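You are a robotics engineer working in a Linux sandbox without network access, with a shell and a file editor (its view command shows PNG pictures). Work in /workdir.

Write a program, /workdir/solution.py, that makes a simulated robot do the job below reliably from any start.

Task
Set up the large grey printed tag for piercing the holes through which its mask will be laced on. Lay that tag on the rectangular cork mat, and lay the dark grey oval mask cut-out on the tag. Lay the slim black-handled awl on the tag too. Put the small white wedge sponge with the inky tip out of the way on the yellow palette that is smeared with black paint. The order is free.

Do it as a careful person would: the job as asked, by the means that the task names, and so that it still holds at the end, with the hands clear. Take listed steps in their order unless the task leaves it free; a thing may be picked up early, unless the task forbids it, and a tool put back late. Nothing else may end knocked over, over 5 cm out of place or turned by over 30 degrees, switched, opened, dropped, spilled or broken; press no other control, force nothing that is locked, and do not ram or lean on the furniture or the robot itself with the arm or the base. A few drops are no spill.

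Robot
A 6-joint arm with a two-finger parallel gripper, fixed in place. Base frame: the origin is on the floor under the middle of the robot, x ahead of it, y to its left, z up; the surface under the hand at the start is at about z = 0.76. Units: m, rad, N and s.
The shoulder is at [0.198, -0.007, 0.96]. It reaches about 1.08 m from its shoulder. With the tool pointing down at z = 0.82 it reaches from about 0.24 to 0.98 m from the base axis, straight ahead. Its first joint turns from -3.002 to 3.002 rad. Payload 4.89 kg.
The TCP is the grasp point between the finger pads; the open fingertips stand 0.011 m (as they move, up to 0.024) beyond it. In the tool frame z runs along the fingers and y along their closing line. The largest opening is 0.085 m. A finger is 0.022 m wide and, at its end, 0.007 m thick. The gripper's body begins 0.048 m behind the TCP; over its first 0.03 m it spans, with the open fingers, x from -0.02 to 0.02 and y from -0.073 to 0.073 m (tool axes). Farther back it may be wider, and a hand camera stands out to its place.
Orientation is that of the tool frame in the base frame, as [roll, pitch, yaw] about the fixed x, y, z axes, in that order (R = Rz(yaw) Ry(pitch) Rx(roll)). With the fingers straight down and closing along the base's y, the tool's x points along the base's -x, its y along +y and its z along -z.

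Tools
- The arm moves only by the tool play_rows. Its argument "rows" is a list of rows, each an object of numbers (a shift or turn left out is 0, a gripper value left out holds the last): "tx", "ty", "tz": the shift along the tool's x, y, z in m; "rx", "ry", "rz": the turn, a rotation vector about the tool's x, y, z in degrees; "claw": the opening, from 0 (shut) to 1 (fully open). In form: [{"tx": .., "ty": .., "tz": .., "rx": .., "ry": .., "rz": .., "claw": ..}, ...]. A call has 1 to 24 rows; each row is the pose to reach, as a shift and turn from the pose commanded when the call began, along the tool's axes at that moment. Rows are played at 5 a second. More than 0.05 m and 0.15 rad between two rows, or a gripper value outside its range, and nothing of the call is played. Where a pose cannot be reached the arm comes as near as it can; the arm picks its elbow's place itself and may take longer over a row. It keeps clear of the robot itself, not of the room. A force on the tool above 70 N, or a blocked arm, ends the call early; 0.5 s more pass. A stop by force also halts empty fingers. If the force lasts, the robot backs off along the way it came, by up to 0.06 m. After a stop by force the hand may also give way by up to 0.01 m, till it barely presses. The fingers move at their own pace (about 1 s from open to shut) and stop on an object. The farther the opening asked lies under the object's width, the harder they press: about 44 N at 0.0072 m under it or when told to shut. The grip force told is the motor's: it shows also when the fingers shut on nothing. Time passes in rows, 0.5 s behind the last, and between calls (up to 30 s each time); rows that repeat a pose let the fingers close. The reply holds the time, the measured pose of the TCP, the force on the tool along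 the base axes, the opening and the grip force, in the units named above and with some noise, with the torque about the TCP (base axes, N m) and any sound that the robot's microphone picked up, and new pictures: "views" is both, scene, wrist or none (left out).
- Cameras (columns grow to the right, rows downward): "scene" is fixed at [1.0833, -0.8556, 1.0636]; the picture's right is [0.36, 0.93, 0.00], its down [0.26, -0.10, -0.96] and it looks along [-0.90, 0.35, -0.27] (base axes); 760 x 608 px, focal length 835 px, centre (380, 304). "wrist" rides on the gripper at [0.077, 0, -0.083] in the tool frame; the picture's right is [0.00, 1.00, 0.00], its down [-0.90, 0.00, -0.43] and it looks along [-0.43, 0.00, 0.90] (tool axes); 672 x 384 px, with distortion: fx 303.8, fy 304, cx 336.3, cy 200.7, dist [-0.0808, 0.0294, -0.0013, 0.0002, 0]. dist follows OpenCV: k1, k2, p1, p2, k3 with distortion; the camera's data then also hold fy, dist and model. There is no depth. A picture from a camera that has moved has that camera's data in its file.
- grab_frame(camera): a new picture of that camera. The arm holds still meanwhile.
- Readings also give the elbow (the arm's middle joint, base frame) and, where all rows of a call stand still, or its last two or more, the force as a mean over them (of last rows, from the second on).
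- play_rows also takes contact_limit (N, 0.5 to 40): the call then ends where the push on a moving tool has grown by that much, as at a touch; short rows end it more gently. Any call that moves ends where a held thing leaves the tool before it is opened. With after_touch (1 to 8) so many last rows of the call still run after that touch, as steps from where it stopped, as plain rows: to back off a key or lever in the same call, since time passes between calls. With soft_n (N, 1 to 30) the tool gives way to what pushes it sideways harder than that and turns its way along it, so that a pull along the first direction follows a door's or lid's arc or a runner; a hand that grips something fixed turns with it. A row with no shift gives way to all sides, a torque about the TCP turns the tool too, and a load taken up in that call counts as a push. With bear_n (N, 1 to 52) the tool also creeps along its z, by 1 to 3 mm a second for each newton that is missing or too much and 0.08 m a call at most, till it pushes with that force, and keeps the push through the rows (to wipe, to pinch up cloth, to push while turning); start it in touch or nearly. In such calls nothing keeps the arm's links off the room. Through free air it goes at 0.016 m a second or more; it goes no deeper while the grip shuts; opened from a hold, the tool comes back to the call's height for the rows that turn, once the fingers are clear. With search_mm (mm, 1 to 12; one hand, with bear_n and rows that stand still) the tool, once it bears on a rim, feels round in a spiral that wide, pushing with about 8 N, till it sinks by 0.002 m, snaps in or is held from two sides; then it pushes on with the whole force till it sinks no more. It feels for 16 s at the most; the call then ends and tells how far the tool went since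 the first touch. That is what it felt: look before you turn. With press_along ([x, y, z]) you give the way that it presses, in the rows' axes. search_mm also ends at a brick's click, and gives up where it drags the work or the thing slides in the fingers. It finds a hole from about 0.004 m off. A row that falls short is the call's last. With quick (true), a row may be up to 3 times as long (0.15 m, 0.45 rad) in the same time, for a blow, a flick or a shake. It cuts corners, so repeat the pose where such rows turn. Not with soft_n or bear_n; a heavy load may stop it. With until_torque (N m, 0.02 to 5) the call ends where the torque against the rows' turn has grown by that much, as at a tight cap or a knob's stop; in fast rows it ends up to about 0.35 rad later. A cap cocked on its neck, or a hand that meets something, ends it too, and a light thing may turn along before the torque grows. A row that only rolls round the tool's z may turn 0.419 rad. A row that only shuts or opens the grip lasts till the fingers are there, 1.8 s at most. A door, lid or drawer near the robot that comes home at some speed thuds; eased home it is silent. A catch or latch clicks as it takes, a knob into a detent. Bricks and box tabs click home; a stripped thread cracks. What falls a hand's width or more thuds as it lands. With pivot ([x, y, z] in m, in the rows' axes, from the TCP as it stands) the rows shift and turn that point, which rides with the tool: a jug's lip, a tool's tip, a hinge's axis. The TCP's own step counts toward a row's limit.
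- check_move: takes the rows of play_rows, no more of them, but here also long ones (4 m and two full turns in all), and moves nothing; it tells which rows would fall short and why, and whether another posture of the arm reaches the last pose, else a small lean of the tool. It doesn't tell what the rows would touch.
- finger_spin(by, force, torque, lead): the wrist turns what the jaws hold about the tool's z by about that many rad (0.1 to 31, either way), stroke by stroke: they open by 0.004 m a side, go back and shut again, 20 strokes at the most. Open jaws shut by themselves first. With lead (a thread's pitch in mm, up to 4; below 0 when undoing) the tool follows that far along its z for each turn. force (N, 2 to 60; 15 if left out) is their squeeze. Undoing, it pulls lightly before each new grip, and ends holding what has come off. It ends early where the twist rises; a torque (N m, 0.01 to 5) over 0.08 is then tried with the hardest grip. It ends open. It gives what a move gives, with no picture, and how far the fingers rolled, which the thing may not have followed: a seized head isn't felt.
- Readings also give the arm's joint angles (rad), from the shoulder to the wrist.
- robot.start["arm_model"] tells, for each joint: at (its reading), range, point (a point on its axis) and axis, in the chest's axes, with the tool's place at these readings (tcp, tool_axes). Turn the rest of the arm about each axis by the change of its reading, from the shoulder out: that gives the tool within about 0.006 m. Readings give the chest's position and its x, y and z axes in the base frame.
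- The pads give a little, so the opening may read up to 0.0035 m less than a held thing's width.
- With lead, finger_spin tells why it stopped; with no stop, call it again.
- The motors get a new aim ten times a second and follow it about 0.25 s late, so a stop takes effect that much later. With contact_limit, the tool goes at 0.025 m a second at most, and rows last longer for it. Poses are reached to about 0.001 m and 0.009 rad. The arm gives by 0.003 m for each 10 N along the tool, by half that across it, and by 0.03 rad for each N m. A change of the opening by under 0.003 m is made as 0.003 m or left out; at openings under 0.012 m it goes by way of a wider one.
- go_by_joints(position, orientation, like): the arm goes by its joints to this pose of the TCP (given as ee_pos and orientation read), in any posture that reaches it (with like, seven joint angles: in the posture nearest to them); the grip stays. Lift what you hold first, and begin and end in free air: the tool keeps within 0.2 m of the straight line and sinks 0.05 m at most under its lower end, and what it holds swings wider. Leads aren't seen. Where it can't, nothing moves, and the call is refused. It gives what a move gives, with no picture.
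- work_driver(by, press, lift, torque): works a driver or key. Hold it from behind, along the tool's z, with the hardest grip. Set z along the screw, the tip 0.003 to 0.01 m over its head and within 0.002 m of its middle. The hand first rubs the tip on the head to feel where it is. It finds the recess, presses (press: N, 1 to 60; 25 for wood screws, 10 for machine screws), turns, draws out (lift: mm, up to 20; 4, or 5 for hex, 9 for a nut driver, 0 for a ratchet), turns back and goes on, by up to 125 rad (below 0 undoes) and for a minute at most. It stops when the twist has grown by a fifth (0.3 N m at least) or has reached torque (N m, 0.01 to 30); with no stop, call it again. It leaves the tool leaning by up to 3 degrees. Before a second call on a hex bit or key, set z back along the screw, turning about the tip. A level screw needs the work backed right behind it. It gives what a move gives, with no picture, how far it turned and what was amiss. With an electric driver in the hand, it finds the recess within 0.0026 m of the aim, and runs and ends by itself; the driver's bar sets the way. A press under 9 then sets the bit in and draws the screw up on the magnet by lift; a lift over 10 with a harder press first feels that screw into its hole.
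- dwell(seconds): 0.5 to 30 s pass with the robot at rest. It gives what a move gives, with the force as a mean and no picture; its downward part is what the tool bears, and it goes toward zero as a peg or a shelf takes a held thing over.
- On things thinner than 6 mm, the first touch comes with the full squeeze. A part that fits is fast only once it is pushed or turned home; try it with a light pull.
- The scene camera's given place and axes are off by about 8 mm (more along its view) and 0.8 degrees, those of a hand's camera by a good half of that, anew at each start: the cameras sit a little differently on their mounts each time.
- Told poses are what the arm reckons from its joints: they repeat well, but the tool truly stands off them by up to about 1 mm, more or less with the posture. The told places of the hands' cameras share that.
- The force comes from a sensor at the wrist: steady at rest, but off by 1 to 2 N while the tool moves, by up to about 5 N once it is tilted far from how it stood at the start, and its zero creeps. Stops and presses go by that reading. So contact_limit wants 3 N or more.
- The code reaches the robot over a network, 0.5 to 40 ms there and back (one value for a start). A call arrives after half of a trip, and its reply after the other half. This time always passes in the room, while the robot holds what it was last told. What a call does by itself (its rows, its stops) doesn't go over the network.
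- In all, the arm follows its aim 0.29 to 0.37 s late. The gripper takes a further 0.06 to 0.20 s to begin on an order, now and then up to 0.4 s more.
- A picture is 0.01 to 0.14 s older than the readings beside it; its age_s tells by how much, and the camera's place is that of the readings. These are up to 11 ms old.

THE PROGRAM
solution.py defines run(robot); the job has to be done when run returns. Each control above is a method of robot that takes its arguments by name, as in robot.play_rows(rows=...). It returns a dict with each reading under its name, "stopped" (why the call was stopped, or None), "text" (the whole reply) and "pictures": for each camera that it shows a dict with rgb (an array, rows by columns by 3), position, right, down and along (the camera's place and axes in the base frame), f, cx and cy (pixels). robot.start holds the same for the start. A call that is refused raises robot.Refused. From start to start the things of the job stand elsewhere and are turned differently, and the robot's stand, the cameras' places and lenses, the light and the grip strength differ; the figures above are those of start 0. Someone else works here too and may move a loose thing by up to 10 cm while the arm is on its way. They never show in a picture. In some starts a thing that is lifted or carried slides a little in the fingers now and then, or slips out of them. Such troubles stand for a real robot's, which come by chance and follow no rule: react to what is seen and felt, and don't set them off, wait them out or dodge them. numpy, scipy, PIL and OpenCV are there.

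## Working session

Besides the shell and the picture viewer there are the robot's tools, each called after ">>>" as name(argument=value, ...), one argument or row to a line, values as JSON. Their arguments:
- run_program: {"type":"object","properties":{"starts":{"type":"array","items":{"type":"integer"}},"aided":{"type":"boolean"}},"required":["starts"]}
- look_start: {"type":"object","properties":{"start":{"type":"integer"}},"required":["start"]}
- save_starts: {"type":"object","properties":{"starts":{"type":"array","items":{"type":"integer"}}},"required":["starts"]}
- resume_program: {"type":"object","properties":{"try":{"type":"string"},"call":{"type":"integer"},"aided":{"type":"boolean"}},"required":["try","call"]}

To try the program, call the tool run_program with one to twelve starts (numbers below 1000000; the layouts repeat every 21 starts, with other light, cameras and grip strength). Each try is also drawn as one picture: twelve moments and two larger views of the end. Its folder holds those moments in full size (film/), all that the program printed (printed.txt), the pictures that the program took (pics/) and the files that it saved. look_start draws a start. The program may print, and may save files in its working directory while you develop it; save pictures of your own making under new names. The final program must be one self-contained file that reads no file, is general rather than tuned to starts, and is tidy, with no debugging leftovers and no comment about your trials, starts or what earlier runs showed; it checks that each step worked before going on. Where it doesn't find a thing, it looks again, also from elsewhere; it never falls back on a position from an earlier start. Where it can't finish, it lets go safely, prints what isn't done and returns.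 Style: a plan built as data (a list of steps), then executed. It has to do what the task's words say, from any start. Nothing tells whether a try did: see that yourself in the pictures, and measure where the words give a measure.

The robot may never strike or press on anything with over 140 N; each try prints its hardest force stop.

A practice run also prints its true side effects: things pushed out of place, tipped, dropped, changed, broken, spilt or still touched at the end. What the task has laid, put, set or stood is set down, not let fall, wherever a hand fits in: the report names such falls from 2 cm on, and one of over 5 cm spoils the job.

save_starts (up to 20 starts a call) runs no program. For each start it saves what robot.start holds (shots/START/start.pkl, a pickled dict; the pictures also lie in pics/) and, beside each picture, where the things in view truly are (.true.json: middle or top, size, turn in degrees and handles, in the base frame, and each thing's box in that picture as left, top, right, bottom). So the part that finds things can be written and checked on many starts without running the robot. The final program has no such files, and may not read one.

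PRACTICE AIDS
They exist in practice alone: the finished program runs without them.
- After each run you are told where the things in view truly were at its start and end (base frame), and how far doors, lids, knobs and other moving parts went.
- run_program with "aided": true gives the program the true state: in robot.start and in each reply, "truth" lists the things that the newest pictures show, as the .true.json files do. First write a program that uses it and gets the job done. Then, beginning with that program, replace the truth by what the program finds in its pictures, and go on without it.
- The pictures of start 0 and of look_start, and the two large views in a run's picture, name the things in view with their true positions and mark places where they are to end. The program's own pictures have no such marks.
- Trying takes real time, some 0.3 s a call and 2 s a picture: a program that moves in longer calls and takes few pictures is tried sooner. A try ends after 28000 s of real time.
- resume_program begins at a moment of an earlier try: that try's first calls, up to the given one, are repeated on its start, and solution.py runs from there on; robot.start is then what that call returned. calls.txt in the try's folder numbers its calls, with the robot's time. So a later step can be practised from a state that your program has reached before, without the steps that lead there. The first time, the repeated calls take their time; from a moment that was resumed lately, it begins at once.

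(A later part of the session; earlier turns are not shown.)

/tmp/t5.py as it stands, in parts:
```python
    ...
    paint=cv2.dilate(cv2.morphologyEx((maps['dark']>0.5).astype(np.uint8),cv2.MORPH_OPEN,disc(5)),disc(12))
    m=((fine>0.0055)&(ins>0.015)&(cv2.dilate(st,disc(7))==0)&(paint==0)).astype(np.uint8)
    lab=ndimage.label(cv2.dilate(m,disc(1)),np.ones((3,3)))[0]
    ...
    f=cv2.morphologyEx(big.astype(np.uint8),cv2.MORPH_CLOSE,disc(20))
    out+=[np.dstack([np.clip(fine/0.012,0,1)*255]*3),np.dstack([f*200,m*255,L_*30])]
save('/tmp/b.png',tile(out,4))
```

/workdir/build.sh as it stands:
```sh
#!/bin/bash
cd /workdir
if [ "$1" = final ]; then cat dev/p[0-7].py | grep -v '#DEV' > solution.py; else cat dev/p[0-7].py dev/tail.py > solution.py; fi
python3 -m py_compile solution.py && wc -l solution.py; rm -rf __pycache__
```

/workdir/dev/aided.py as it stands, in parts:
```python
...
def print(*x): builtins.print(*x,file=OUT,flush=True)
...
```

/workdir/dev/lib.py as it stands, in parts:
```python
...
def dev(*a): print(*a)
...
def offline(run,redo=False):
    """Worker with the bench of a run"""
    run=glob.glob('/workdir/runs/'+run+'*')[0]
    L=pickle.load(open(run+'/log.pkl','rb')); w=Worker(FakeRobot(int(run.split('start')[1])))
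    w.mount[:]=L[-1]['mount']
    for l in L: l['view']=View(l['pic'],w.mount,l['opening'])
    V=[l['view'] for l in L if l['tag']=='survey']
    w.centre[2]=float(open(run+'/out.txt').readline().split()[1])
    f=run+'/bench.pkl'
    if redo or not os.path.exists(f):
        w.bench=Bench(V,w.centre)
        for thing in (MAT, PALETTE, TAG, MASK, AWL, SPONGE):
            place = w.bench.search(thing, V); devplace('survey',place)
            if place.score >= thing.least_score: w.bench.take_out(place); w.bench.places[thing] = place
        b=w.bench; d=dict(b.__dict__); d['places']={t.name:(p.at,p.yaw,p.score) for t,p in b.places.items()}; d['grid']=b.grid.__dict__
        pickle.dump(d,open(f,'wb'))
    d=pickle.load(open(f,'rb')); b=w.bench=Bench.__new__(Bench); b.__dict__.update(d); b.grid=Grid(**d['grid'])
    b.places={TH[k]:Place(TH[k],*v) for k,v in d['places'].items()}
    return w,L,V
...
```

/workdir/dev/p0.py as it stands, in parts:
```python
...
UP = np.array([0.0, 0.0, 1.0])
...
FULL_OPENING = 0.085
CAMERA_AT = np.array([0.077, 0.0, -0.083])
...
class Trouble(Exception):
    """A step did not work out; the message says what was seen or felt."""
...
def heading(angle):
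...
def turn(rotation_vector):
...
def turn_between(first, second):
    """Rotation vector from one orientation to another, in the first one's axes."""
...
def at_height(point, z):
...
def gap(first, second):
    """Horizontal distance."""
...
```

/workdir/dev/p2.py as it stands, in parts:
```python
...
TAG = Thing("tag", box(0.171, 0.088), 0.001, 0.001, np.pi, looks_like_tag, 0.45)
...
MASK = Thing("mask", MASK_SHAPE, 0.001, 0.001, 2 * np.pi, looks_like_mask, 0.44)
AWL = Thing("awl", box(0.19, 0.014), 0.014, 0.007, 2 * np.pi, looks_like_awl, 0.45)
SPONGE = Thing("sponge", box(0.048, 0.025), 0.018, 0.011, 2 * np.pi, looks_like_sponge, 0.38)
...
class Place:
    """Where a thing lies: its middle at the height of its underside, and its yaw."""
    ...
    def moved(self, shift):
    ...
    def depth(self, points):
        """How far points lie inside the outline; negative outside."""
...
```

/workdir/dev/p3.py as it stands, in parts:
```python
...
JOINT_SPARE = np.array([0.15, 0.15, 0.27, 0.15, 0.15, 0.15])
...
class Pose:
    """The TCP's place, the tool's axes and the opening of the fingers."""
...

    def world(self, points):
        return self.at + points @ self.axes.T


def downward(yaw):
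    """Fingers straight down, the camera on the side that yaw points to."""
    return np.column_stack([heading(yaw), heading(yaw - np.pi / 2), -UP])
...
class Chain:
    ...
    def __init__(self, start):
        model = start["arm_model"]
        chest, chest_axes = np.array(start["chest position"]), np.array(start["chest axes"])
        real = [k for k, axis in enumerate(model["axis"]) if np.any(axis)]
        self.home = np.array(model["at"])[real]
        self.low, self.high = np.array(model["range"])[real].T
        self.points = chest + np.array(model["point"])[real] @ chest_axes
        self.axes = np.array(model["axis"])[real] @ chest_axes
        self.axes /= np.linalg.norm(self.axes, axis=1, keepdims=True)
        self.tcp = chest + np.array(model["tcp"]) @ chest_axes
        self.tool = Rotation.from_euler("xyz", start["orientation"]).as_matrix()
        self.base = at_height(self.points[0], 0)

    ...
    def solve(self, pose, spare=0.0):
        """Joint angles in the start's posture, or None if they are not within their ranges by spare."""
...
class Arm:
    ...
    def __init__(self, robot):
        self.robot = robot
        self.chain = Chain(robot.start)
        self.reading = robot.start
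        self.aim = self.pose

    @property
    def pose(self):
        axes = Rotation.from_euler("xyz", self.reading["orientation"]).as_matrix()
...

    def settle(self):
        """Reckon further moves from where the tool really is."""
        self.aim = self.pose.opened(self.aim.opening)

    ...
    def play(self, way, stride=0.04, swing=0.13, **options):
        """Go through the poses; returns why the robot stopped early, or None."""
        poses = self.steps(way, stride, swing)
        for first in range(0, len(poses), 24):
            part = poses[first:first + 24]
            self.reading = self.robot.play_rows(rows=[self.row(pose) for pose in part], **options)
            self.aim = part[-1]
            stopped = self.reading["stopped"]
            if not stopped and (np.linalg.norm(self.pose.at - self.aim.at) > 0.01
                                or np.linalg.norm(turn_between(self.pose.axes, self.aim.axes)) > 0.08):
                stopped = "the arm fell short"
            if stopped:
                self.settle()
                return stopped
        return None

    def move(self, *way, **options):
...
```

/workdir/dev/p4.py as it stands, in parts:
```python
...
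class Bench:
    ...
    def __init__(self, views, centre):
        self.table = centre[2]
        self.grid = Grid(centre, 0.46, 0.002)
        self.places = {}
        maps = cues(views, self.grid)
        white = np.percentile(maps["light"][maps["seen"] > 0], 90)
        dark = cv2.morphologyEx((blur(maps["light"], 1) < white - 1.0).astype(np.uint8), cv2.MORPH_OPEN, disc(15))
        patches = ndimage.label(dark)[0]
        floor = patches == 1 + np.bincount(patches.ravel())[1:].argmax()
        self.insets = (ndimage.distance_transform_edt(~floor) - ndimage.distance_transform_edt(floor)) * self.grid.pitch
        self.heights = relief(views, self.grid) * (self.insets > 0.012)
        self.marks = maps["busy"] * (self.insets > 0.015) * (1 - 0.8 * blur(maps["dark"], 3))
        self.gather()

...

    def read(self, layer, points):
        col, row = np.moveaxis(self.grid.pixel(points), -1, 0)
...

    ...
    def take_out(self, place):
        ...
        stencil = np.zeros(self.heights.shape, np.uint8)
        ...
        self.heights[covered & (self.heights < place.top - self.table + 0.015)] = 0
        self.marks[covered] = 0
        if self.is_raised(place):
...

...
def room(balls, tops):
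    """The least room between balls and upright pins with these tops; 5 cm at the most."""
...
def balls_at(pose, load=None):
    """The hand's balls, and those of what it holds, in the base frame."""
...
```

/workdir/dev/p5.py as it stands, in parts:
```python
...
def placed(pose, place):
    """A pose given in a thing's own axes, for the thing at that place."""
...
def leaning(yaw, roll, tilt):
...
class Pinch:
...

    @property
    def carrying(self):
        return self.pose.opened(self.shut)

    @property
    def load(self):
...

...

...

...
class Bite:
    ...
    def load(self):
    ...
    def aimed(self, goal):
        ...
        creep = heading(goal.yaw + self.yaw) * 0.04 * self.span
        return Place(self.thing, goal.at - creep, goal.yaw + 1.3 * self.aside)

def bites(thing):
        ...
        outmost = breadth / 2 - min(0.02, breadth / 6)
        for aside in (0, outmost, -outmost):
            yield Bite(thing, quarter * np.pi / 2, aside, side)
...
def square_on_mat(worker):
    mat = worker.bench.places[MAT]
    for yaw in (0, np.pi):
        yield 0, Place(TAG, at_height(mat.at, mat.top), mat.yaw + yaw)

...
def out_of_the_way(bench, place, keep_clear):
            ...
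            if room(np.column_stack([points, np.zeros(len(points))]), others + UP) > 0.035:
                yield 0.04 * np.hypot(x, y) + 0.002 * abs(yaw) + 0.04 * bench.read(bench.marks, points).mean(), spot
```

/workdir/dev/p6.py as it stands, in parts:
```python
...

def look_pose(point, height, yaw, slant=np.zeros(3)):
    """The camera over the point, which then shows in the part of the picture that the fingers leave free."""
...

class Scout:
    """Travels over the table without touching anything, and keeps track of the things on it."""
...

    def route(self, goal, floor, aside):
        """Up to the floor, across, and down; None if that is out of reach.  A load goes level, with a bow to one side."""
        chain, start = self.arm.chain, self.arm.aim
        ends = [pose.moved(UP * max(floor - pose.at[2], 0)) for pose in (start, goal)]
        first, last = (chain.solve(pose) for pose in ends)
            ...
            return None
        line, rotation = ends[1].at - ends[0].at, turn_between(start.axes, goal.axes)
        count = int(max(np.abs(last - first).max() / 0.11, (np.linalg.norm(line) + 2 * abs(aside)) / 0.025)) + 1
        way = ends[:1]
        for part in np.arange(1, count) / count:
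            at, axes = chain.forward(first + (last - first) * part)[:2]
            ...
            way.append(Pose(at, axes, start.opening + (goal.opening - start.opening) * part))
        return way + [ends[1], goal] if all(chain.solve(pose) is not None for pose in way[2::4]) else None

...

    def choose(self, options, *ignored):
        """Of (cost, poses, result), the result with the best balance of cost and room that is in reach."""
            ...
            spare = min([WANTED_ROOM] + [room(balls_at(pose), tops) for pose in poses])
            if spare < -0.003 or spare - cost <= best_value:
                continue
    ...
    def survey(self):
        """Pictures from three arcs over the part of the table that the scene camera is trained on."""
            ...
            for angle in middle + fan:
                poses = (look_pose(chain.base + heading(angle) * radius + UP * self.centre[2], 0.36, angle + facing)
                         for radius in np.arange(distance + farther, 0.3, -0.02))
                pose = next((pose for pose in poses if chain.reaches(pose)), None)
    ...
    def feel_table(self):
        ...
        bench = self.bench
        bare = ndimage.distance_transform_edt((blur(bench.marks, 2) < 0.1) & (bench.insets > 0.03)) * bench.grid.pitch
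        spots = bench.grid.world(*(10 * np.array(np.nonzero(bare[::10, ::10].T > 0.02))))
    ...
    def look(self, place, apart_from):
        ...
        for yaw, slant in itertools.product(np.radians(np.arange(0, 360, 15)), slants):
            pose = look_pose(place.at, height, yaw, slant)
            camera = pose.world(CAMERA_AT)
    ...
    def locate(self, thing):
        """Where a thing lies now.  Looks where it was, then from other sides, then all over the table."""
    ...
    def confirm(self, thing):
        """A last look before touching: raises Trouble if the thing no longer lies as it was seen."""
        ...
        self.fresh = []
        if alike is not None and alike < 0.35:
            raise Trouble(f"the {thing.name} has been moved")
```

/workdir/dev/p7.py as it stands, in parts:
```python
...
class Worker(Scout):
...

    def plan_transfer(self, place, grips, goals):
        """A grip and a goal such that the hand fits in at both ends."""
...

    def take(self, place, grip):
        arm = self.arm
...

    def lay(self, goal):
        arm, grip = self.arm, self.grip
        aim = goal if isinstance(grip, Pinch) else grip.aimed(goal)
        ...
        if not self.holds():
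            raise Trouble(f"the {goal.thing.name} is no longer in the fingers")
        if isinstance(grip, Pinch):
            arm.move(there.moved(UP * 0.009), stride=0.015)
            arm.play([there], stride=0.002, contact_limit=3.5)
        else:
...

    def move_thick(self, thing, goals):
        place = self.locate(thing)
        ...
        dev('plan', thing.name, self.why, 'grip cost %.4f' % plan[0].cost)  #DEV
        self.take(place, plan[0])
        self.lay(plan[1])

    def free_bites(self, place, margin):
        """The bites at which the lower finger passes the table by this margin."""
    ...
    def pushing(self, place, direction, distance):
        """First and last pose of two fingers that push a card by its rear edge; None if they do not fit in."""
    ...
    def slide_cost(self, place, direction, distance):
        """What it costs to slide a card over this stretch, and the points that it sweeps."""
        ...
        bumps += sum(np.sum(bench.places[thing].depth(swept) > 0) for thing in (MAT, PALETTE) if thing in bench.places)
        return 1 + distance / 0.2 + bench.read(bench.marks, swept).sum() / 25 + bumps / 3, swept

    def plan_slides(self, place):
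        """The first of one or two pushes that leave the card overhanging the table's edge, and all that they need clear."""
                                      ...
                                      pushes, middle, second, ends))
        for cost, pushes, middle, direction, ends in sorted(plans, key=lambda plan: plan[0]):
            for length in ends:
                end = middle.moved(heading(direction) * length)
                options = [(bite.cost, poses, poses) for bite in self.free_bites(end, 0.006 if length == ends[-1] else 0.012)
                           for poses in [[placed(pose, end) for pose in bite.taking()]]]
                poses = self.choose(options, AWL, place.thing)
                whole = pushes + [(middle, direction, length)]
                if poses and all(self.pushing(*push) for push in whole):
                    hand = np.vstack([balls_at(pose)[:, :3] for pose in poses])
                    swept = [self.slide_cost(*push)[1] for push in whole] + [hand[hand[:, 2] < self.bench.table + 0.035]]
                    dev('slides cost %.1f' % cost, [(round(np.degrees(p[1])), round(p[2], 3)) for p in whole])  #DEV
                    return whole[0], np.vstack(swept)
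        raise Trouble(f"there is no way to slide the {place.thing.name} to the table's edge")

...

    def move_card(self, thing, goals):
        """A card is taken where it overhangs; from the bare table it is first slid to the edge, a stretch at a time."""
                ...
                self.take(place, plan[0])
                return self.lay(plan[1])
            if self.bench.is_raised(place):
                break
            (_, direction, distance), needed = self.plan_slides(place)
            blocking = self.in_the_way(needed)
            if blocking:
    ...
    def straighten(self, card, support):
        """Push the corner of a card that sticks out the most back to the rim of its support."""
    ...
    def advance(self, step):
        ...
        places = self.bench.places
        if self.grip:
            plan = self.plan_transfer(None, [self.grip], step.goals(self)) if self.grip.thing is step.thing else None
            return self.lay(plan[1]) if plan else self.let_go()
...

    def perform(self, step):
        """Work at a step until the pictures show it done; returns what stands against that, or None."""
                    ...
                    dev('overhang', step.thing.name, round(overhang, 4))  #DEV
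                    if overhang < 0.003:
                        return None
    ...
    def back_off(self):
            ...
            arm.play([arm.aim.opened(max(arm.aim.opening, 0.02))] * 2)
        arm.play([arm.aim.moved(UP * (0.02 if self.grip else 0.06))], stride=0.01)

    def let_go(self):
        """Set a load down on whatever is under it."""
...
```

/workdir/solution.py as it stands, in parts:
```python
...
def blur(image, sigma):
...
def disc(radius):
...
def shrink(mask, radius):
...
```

View /tmp/b.png

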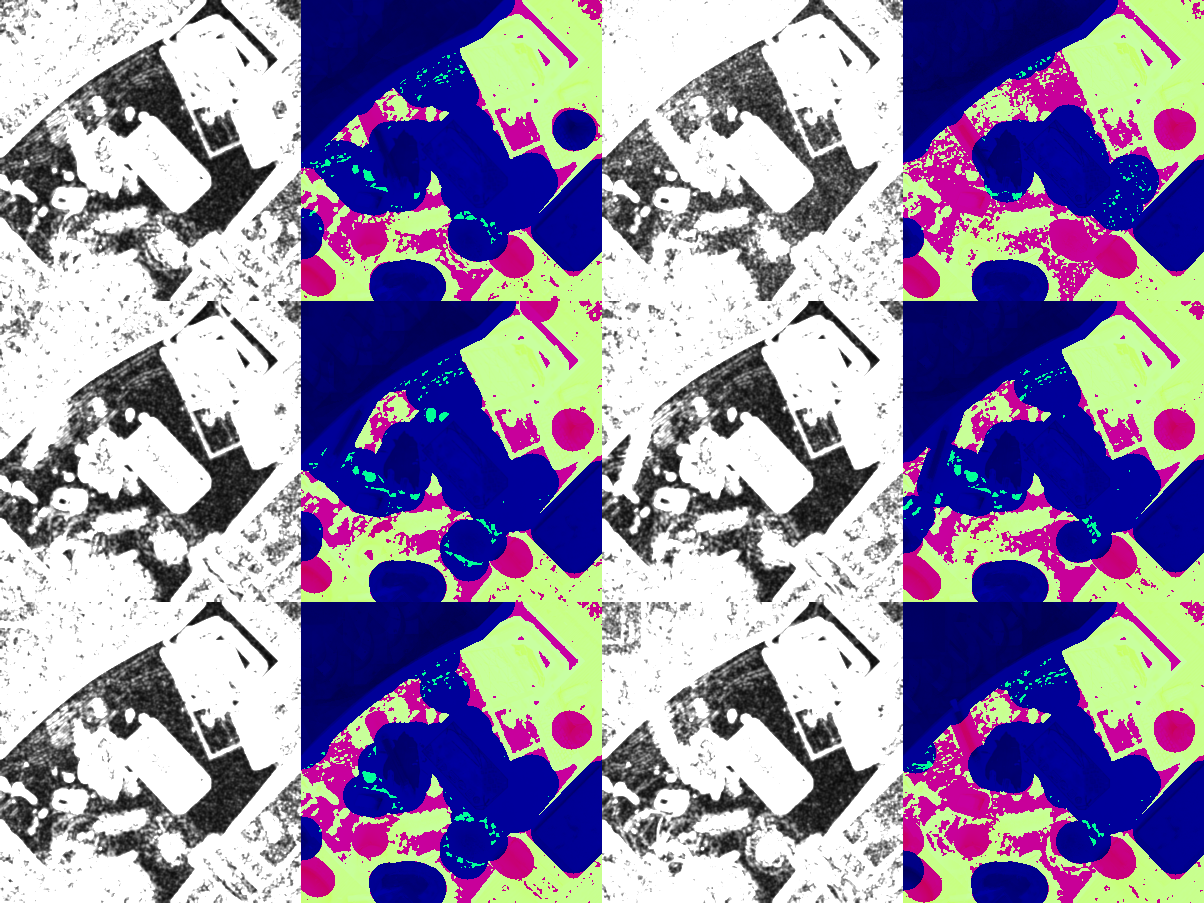

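```bash
cd /workdir && sed -i 's/fine>0.0055/fine>0.0125/; s/fine\/0.012/fine\/0.03/' /tmp/t5.py && python3 /tmp/t5.py >/dev/null
```

```text
(no output)
```

View /tmp/b.png

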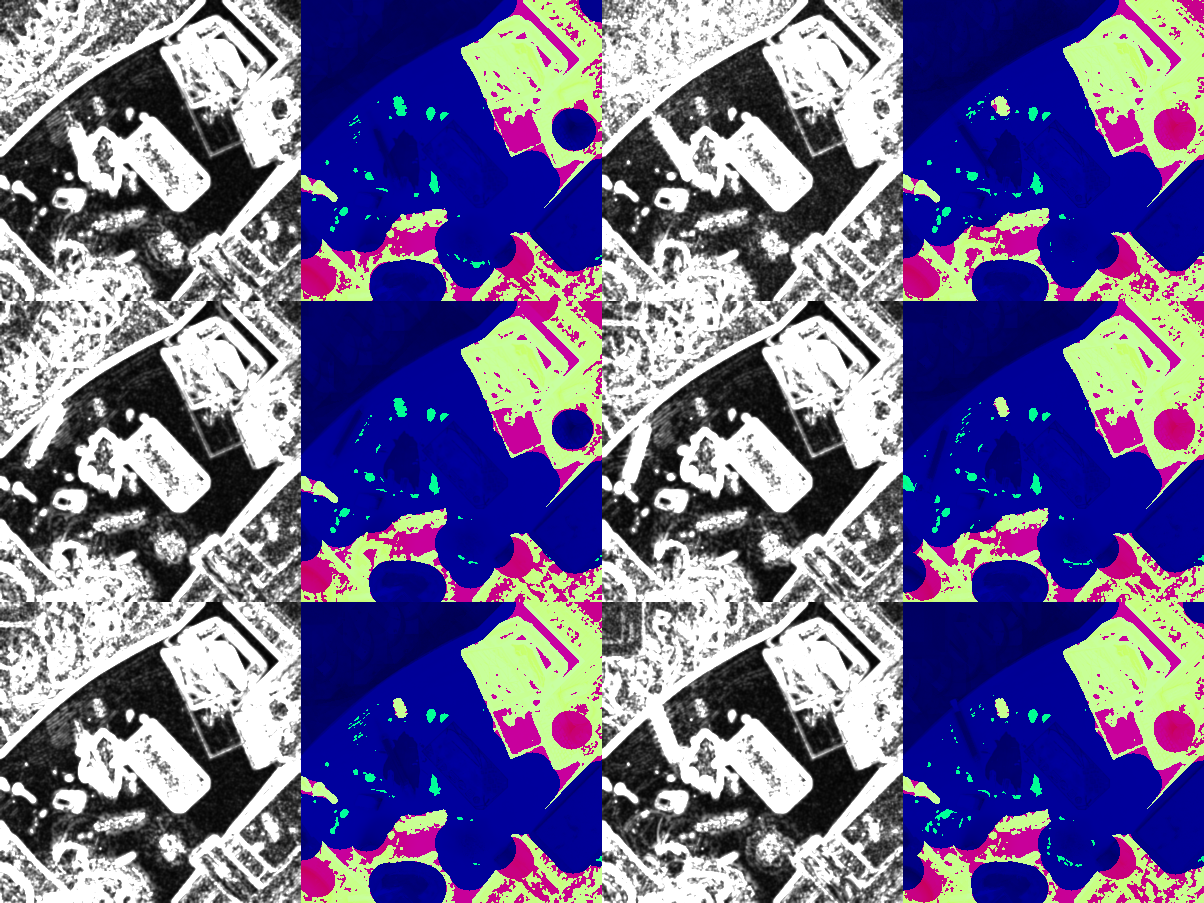

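```bash
cd /workdir && grep -n -A60 'overhang tag 0.0784' runs/018_start19/out.txt | cut -c1-110 | grep -v '  pic' | head -30; grep -n -B2 'no free way' runs/018_start19/out.txt | head -12; cat > /tmp/t2.py <<'E'
exec(open('/workdir/dev/lib.py').read())
w,L,V=offline('018_start19')
for i,l in enumerate(L):
    if i>28:
        q=w.arm.chain.solve(Pose(l['pos'],l['rot'],0.08)); print(i,np.round(l['pos'],2).tolist(),q if q is None else np.round(q,2).tolist()) if i in(29,30,31,32,33,34,48,49,50,51,52,53) else 0
E
python3 /tmp/t2.py
```

```text
77:overhang tag 0.0784
78-  spot mat 0.63 [ 0.6647 -0.6166  0.7599] 45 err 2mm
79-  spot tag 0.74 [ 0.6299 -0.5926  0.7679] 175 err 2mm
80-     [moved call 123] printed tag [ 0.631 -0.594  0.769] -> [ 0.65  -0.626  0.769] 102.0 0
82-  spot mat 0.48 [ 0.6659 -0.6158  0.7599] 45 err 1mm
84-  spot mat 0.56 [ 0.6647 -0.6166  0.7599] 45 err 1mm
86-  spot mat 0.48 [ 0.6659 -0.6158  0.7599] 45 err 1mm
88-  spot mat 0.45 [ 0.6651 -0.6158  0.7599] 45 err 0mm
104-  spot mat 0.46 [ 0.6659 -0.6162  0.7599] 45 err 1mm
106-  spot mat 0.47 [ 0.6651 -0.6154  0.7599] 45 err 1mm
108-  spot mat 0.49 [ 0.6659 -0.6154  0.7599] 45 err 1mm
110-  spot mat 0.57 [ 0.6643 -0.6166  0.7599] 45 err 1mm
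111-TROUBLE the mat is nowhere to be seen
112-TROUBLE there is no free way for the hand
113-TROUBLE there is no free way for the hand
114-TROUBLE there is no free way for the hand
131-  spot mat 0.57 [ 0.6643 -0.6166  0.7599] 45 err 1mm
133-  spot mat 0.48 [ 0.6659 -0.6154  0.7599] 45 err 1mm
135-  spot mat 0.47 [ 0.6651 -0.6154  0.7599] 45 err 1mm
137-  spot mat 0.47 [ 0.6651 -0.6154  0.7599] 45 err 1mm
110-  spot mat 0.57 [ 0.6643 -0.6166  0.7599] 45 err 1mm
111-TROUBLE the mat is nowhere to be seen
112:TROUBLE there is no free way for the hand
113:TROUBLE there is no free way for the hand
114:TROUBLE there is no free way for the hand
29 [0.32, -0.35, 0.96] [-1.35, -0.04, 2.08, 1.91, 1.38, 0.99]
30 [0.27, -0.3, 0.86] [-1.8, 0.19, 2.3, 1.69, 0.97, 2.07]
31 [0.58, -0.62, 0.96] [-1.15, 0.71, 1.13, 1.96, 1.21, 2.84]
32 [0.64, -0.6, 0.97] [-0.97, 0.77, 0.98, 1.92, 1.54, -0.18]
33 [0.58, -0.62, 0.96] [-1.15, 0.71, 1.15, 1.98, 1.21, 2.84]
34 [0.66, -0.54, 0.96] [-0.84, 0.72, 1.14, 2.09, 1.79, 2.77]
48 [0.38, -0.74, 1.02] [-1.4, 0.83, 0.69, 1.46, 1.36, 1.26]
49 [0.19, -0.8, 1.02] [-1.65, 0.83, 0.7, 1.46, 1.35, 1.26]
50 [-0.01, -0.81, 1.02] [-1.89, 0.83, 0.7, 1.46, 1.35, 1.26]
51 [0.65, -0.6, 0.97] [-0.96, 0.78, 0.96, 1.91, 1.55, -0.17]
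52 [0.71, -0.57, 0.97] [-0.79, 1.05, 0.45, 1.53, 1.87, 0.02]
53 [0.62, -0.66, 0.97] [-1.1, 1.08, 0.39, 1.38, 1.28, -0.36]
```

```bash
cd /workdir && cat > /tmp/t2.py <<'E'
exec(open('/workdir/dev/lib.py').read())
w,L,V=offline('018_start19'); chain=w.arm.chain
l=L[54]; w.arm.aim=Pose(l['pos'],l['rot'],0.085); print(l['pos'],chain.solve(w.arm.aim))
def mv(*way,**k): w.arm.aim=way[-1]
w.arm.move=mv; w.arm.settle=lambda:None; w.picture=lambda:None
ot=w.travel
def tr(g):
    try: ot(g)
    except Trouble:
        print('fail',np.round(g.at,3),np.round(chain.solve(g),2)); 
        s=w.arm.aim; print([chain.solve(s.moved(UP*d)) for d in (0,0.03,0.06,0.12)]); w.arm.aim=g
w.travel=tr
for dz in (0,0.06,0.12):
    w.arm.aim=Pose(l['pos']+UP*dz,l['rot'],0.085); w.survey()
E
python3 /tmp/t2.py
```

```text
[ 0.461  -0.2092  1.0227] [-0.65635152 -0.06433404  1.96398423  1.90727163  1.80124043 -1.61837185]
```

```bash
cd /workdir && cat > dev/ed.py <<'E'
def sub(p,a,b,c=None):
    """replace a by b, or the stretch from a up to (not including) b by c"""
    p='/workdir/dev/'+p; s=open(p).read()
    assert s.count(a)==1,(s.count(a),a)
    if c is None: s=s.replace(a,b)
    else:
        i=s.index(a); j=s.index(b,i) if b else len(s); s=s[:i]+c+s[j:]
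    open(p,'w').write(s)
E
python3 - <<'E'
exec(open('/workdir/dev/ed.py').read())
# --- marks
sub('p4.py','        self.marks = maps["busy"]','    def read(self','''        light, paint = maps["light"], cv2.dilate(shrink(maps["dark"] > 0.5, 5).astype(np.uint8), disc(17))
        self.contours = blur(np.abs(blur(light, 0.6) - blur(light, 1.6)), 0.8) > 0.0125
        self.strewn = self.contours & (self.insets > 0.015) & (paint == 0)
        self.gather()

    def gather(self):
        """The tops of what stands on the table as points, and a map of what lies flat on it: not specks or paint."""
        tops = cv2.dilate(self.heights, np.ones((2, 2)))[::2, ::2]
        rows, cols = np.nonzero(tops > 0.013)
        self.clutter = self.grid.world(2 * cols - 0.5, 2 * rows - 0.5) + UP * tops[rows, cols, None]
        patches = ndimage.label(cv2.dilate(self.strewn.astype(np.uint8), disc(1)), np.ones((3, 3)))[0]
        large = self.strewn & (np.bincount(patches.ravel())[patches] > 450)
        self.litter = cv2.dilate(cv2.morphologyEx(large.astype(np.float32), cv2.MORPH_CLOSE, disc(20)), disc(3))

''')
sub('p4.py','self.marks[covered] = 0','self.strewn[covered] = False')
sub('p5.py','bench.read(bench.marks, points)','bench.read(bench.litter, points)')
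sub('p6.py','(blur(bench.marks, 2) < 0.1) & (bench.insets > 0.03)','~bench.contours & (bench.litter == 0) & (bench.insets > 0.03)')
sub('p7.py','bench.read(bench.marks, swept).sum() / 25','bench.read(bench.litter, swept).sum() / 15')
# --- arm
sub('p3.py','''        self.home = np.array(model["at"])[real]''','''        self.real, self.home = real, np.array(model["at"])[real]''')
sub('p3.py','''        self.aim = self.pose

    @property''','''        self.aim = self.pose
        self.blocked = []

    @property''')
sub('p3.py','''        if stopped:
            raise Trouble(stopped)
''','''        if stopped:
            if "left the tool" not in stopped:
                self.blocked.append(self.pose)
            raise Trouble(stopped)
''')
sub('p3.py','''    def settle(self):''','''    def raised(self, pose, floor):
        """The pose lifted toward the floor as far as the arm reaches, and its joint angles."""
        for rise in np.linspace(max(floor - pose.at[2], 0), 0, 6):
            angles = self.chain.solve(pose.moved(UP * rise), JOINT_SPARE / 2)
            if angles is not None:
                return pose.moved(UP * rise), angles
        return pose, np.array(self.reading["joint angles"])[self.chain.real]

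    def settle(self):''')
sub('p3.py','''    def world(self, points):
        return self.at + points @ self.axes.T
''','''    def world(self, points):
        return self.at + points @ self.axes.T

    def is_near(self, other, distance, angle):
        return np.linalg.norm(self.at - other.at) < distance and np.linalg.norm(turn_between(self.axes, other.axes)) < angle
''')
sub('p3.py','''            if not stopped and (np.linalg.norm''','''                stopped = "the arm fell''','''            if not stopped and not self.pose.is_near(self.aim, 0.01, 0.08):
''')
# --- scout
sub('p6.py','''        ends = [pose.moved(UP * max(floor''','''        line, rotation''','''        ends, (first, last) = zip(self.arm.raised(start, floor), self.arm.raised(goal, floor))
''')
sub('p6.py','        way = ends[:1]\n','        way = [ends[0]]\n')
sub('p6.py','''        return way + [ends[1], goal] if all(chain.solve(pose) is not None for pose in way[2::4]) else None''','''        return way + [ends[1], goal] if not self.grip or all(chain.solve(pose) is not None for pose in way[2::3]) else None''')
sub('p6.py','def choose(self, options, *ignored):','def choose(self, options, *ignored, least=-0.003):')
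sub('p6.py','''            if spare < -0.003 or''','''            cost += 0.01 * sum(any(pose.is_near(stop, 0.03, 0.15) for pose in poses) for stop in self.arm.blocked)
            if spare < least or''')
sub('p6.py','''def look_pose(point''','''class Scout''','''def look_pose(point, height, yaw, opening, slant=np.zeros(3)):
    """The camera over the point, which then shows in the part of the picture that the fingers leave free."""
    axes = turn(slant) @ leaning(yaw, 0, 13)
    return Pose(point + turn(slant) @ UP * height - axes @ CAMERA_AT, axes, opening)


''')
sub('p6.py','''0.36, angle + facing)
''','''0.36, angle + facing,
                                   self.idle_opening)
''')
sub('p6.py','look_pose(place.at, height, yaw, slant)','look_pose(place.at, height, yaw, self.idle_opening, slant)')
sub('p6.py','''    def route(self''','''    @property
    def idle_opening(self):
        return self.grip.shut if self.grip else FULL_OPENING

    def route(self''')
sub('p6.py','''                if place.score >= thing.least_score:
                    unmeasured''','''                unmoved = not searched and gap(place.at, expected.at) < 0.01 and abs(np.sin(place.yaw - expected.yaw)) < 0.15
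                if place.score >= thing.least_score * (0.65 if unmoved and expected.score else 1):
                    unmeasured''')
sub('p6.py','''        if alike is not None and alike < 0.35:''','''        if alike is not None and alike < 0.3:''')
# --- grips, goals
sub('p5.py','''        for aside in (0, outmost, -outmost):''','''        for aside in (0, outmost, -outmost, 0.75 * outmost, -0.75 * outmost):''')
sub('p5.py','goal.yaw + 1.3 * self.aside','goal.yaw + 2.3 * self.aside')
sub('p5.py','''    for yaw in (0, np.pi):
        yield 0, Place(TAG, at_height(mat.at, mat.top), mat.yaw + yaw)''','''    for along, yaw in itertools.product((0, 0.008, -0.008), (0, np.pi)):
        yield 0.6 * abs(along), Place(TAG, at_height(mat.world([along, 0]), mat.top), mat.yaw + yaw)''')
# --- worker
sub('p7.py','    def plan_transfer','    def take(','''    def plan_transfer(self, place, grips, goals, least=-0.003):
        """A grip and a goal such that the hand fits in at both ends, with at least this much room."""
        goals, options = sorted(goals, key=lambda goal: goal[0])[:120], []
        for grip in grips:
            taking, laying = [placed(pose, place) for pose in grip.taking()] if place else [], grip.laying()
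            if not taking or self.choose([(0, taking, True)], grip.thing, least=least):
                options += [(grip.cost + cost, functools.partial(both_ends, taking, laying, goal), (grip, goal))
                            for cost, goal in goals]
        return self.choose(options, grips[0].thing, least=least) if grips else None

''')
sub('p7.py','''    def lay(self, goal):
''','''    def lay(self, goal, support=None):
''')
sub('p7.py','''is no longer in the fingers")
''','''is no longer in the fingers")
        if support:
            self.confirm(support)
''')
sub('p7.py','def move_thick(self, thing, goals):','def move_thick(self, thing, goals, support=None):')
sub('p7.py','''        self.take(place, plan[0])
        self.lay(plan[1])
''','''        self.take(place, plan[0])
        self.lay(plan[1], support)
''')
sub('p7.py','def move_card(self, thing, goals):','def move_card(self, thing, goals, support):')
sub('p7.py','return self.lay(plan[1])\n','return self.lay(plan[1], support)\n')
sub('p7.py','self.plan_slides(place)\n','self.plan_slides(place, goals)\n')
sub('p7.py','def plan_slides(self, place):','def plan_slides(self, place, goals):')
sub('p7.py','''        for cost, pushes, middle, direction, ends in sorted''','''        raise Trouble(f"there is no way to slide''','''        for cost, pushes, middle, direction, ends in sorted(plans, key=lambda plan: plan[0]):
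            for least, length in itertools.product((0.006, -0.003), ends):
                end = middle.moved(heading(direction) * length)
                whole = pushes + [(middle, direction, length)]
                with self.bench.without(AWL, SPONGE):
                    plan = self.plan_transfer(end, self.free_bites(end, 0.006 if length == ends[-1] else 0.012), goals, least)
                if plan and all(self.pushing(*push) for push in whole):
                    hand = np.vstack([balls_at(placed(pose, end))[:, :3] for pose in plan[0].taking()])
                    swept = [self.slide_cost(*push)[1] for push in whole] + [hand[hand[:, 2] < self.bench.table + 0.035]]
                    dev('slides cost %.1f' % cost, [(round(np.degrees(p[1])), round(p[2], 3)) for p in whole])  #DEV
                    return whole[0], np.vstack(swept)
''')
sub('p7.py','''                with self.bench.without(AWL, SPONGE):
                    plan = self.plan_transfer(end, self.free_bites(end, 0.006 if length == ends[-1] else 0.012), goals, least)
''','''                grips = self.free_bites(end, 0.006 if length == ends[-1] else 0.012)
                plan = self.plan_transfer(end, grips, goals, AWL, least=least)
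''')
sub('p7.py','def plan_transfer(self, place, grips, goals, least=-0.003):','def plan_transfer(self, place, grips, goals, *ignored, least=-0.003):')
sub('p7.py','grip.thing, least=least):','grip.thing, *ignored, least=least):')
sub('p7.py','grips[0].thing, least=least)','grips[0].thing, *ignored, least=least)')
sub('p7.py','''        if self.grip:
            plan = self.plan_transfer(None''','''    def perform(''','''        if self.grip and self.grip.thing is not step.thing:
            return self.let_go()
        support = self.locate(step.onto)
        if self.grip:
            plan = self.plan_transfer(None, [self.grip], step.goals(self))
            return self.lay(plan[1], step.onto) if plan else self.let_go()
        if step.thing is TAG and TAG in places and support.depth(places[TAG].at)[0] > 0:
            return self.straighten(self.locate(TAG), support)
        (self.move_card if step.thing in (TAG, MASK) else self.move_thick)(step.thing, step.goals(self), step.onto)

''')
sub('p7.py','''                    if overhang < 0.003:''','''                    if overhang < 0.003 + 0.0012 * attempt:''')
sub('p7.py','''        arm.play([arm.aim.moved(UP * (0.02 if self.grip else 0.06))], stride=0.01)''','''        floor = min(arm.aim.at[2] + (0.02 if self.grip else 0.06), self.bench.table + 0.14)
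        arm.play([arm.raised(arm.aim, floor)[0]], stride=0.01)''')
E
grep -n '"joint angles"\|joint_angles' dev/*.py | head -3; python3 -c "
import pickle; print([k for k in pickle.load(open('/workdir/shots/0/start.pkl','rb'))])"; rm runs/*/bench.pkl; ./build.sh; cat > /tmp/t2.py <<'E'
exec(open('/workdir/dev/lib.py').read())
for r in ('018_start9','018_start19'):
    w,L,V=offline(r); t=time.time()
    w.plan_slides(w.bench.places[TAG],list(square_on_mat(w))); print(time.time()-t,w.why)
    b=w.bench
    print(((ndimage.distance_transform_edt(~b.contours & (b.litter == 0) & (b.insets > 0.03))*0.002)[::10,::10]>0.02).sum())
E
python3 /tmp/t2.py | grep -v survey
```

```text
dev/p3.py:127:        return pose, np.array(self.reading["joint angles"])[self.chain.real]
['stopped', 'text', 'time_s', 'ee_pos', 'orientation', 'contact_force', 'moment', 'opening', 'finger_force', 'joint angles', 'elbow', 'chest position', 'chest axes', 'pictures', 'arm_model']
1503 solution.py
slides cost 2.0 [(133, np.float64(0.205))]
0.23694515228271484 room 0.0140 cost 0.0000
47
slides cost 2.0 [(133, np.float64(0.205))]
0.2598743438720703 room 0.0140 cost 0.0000
35
```

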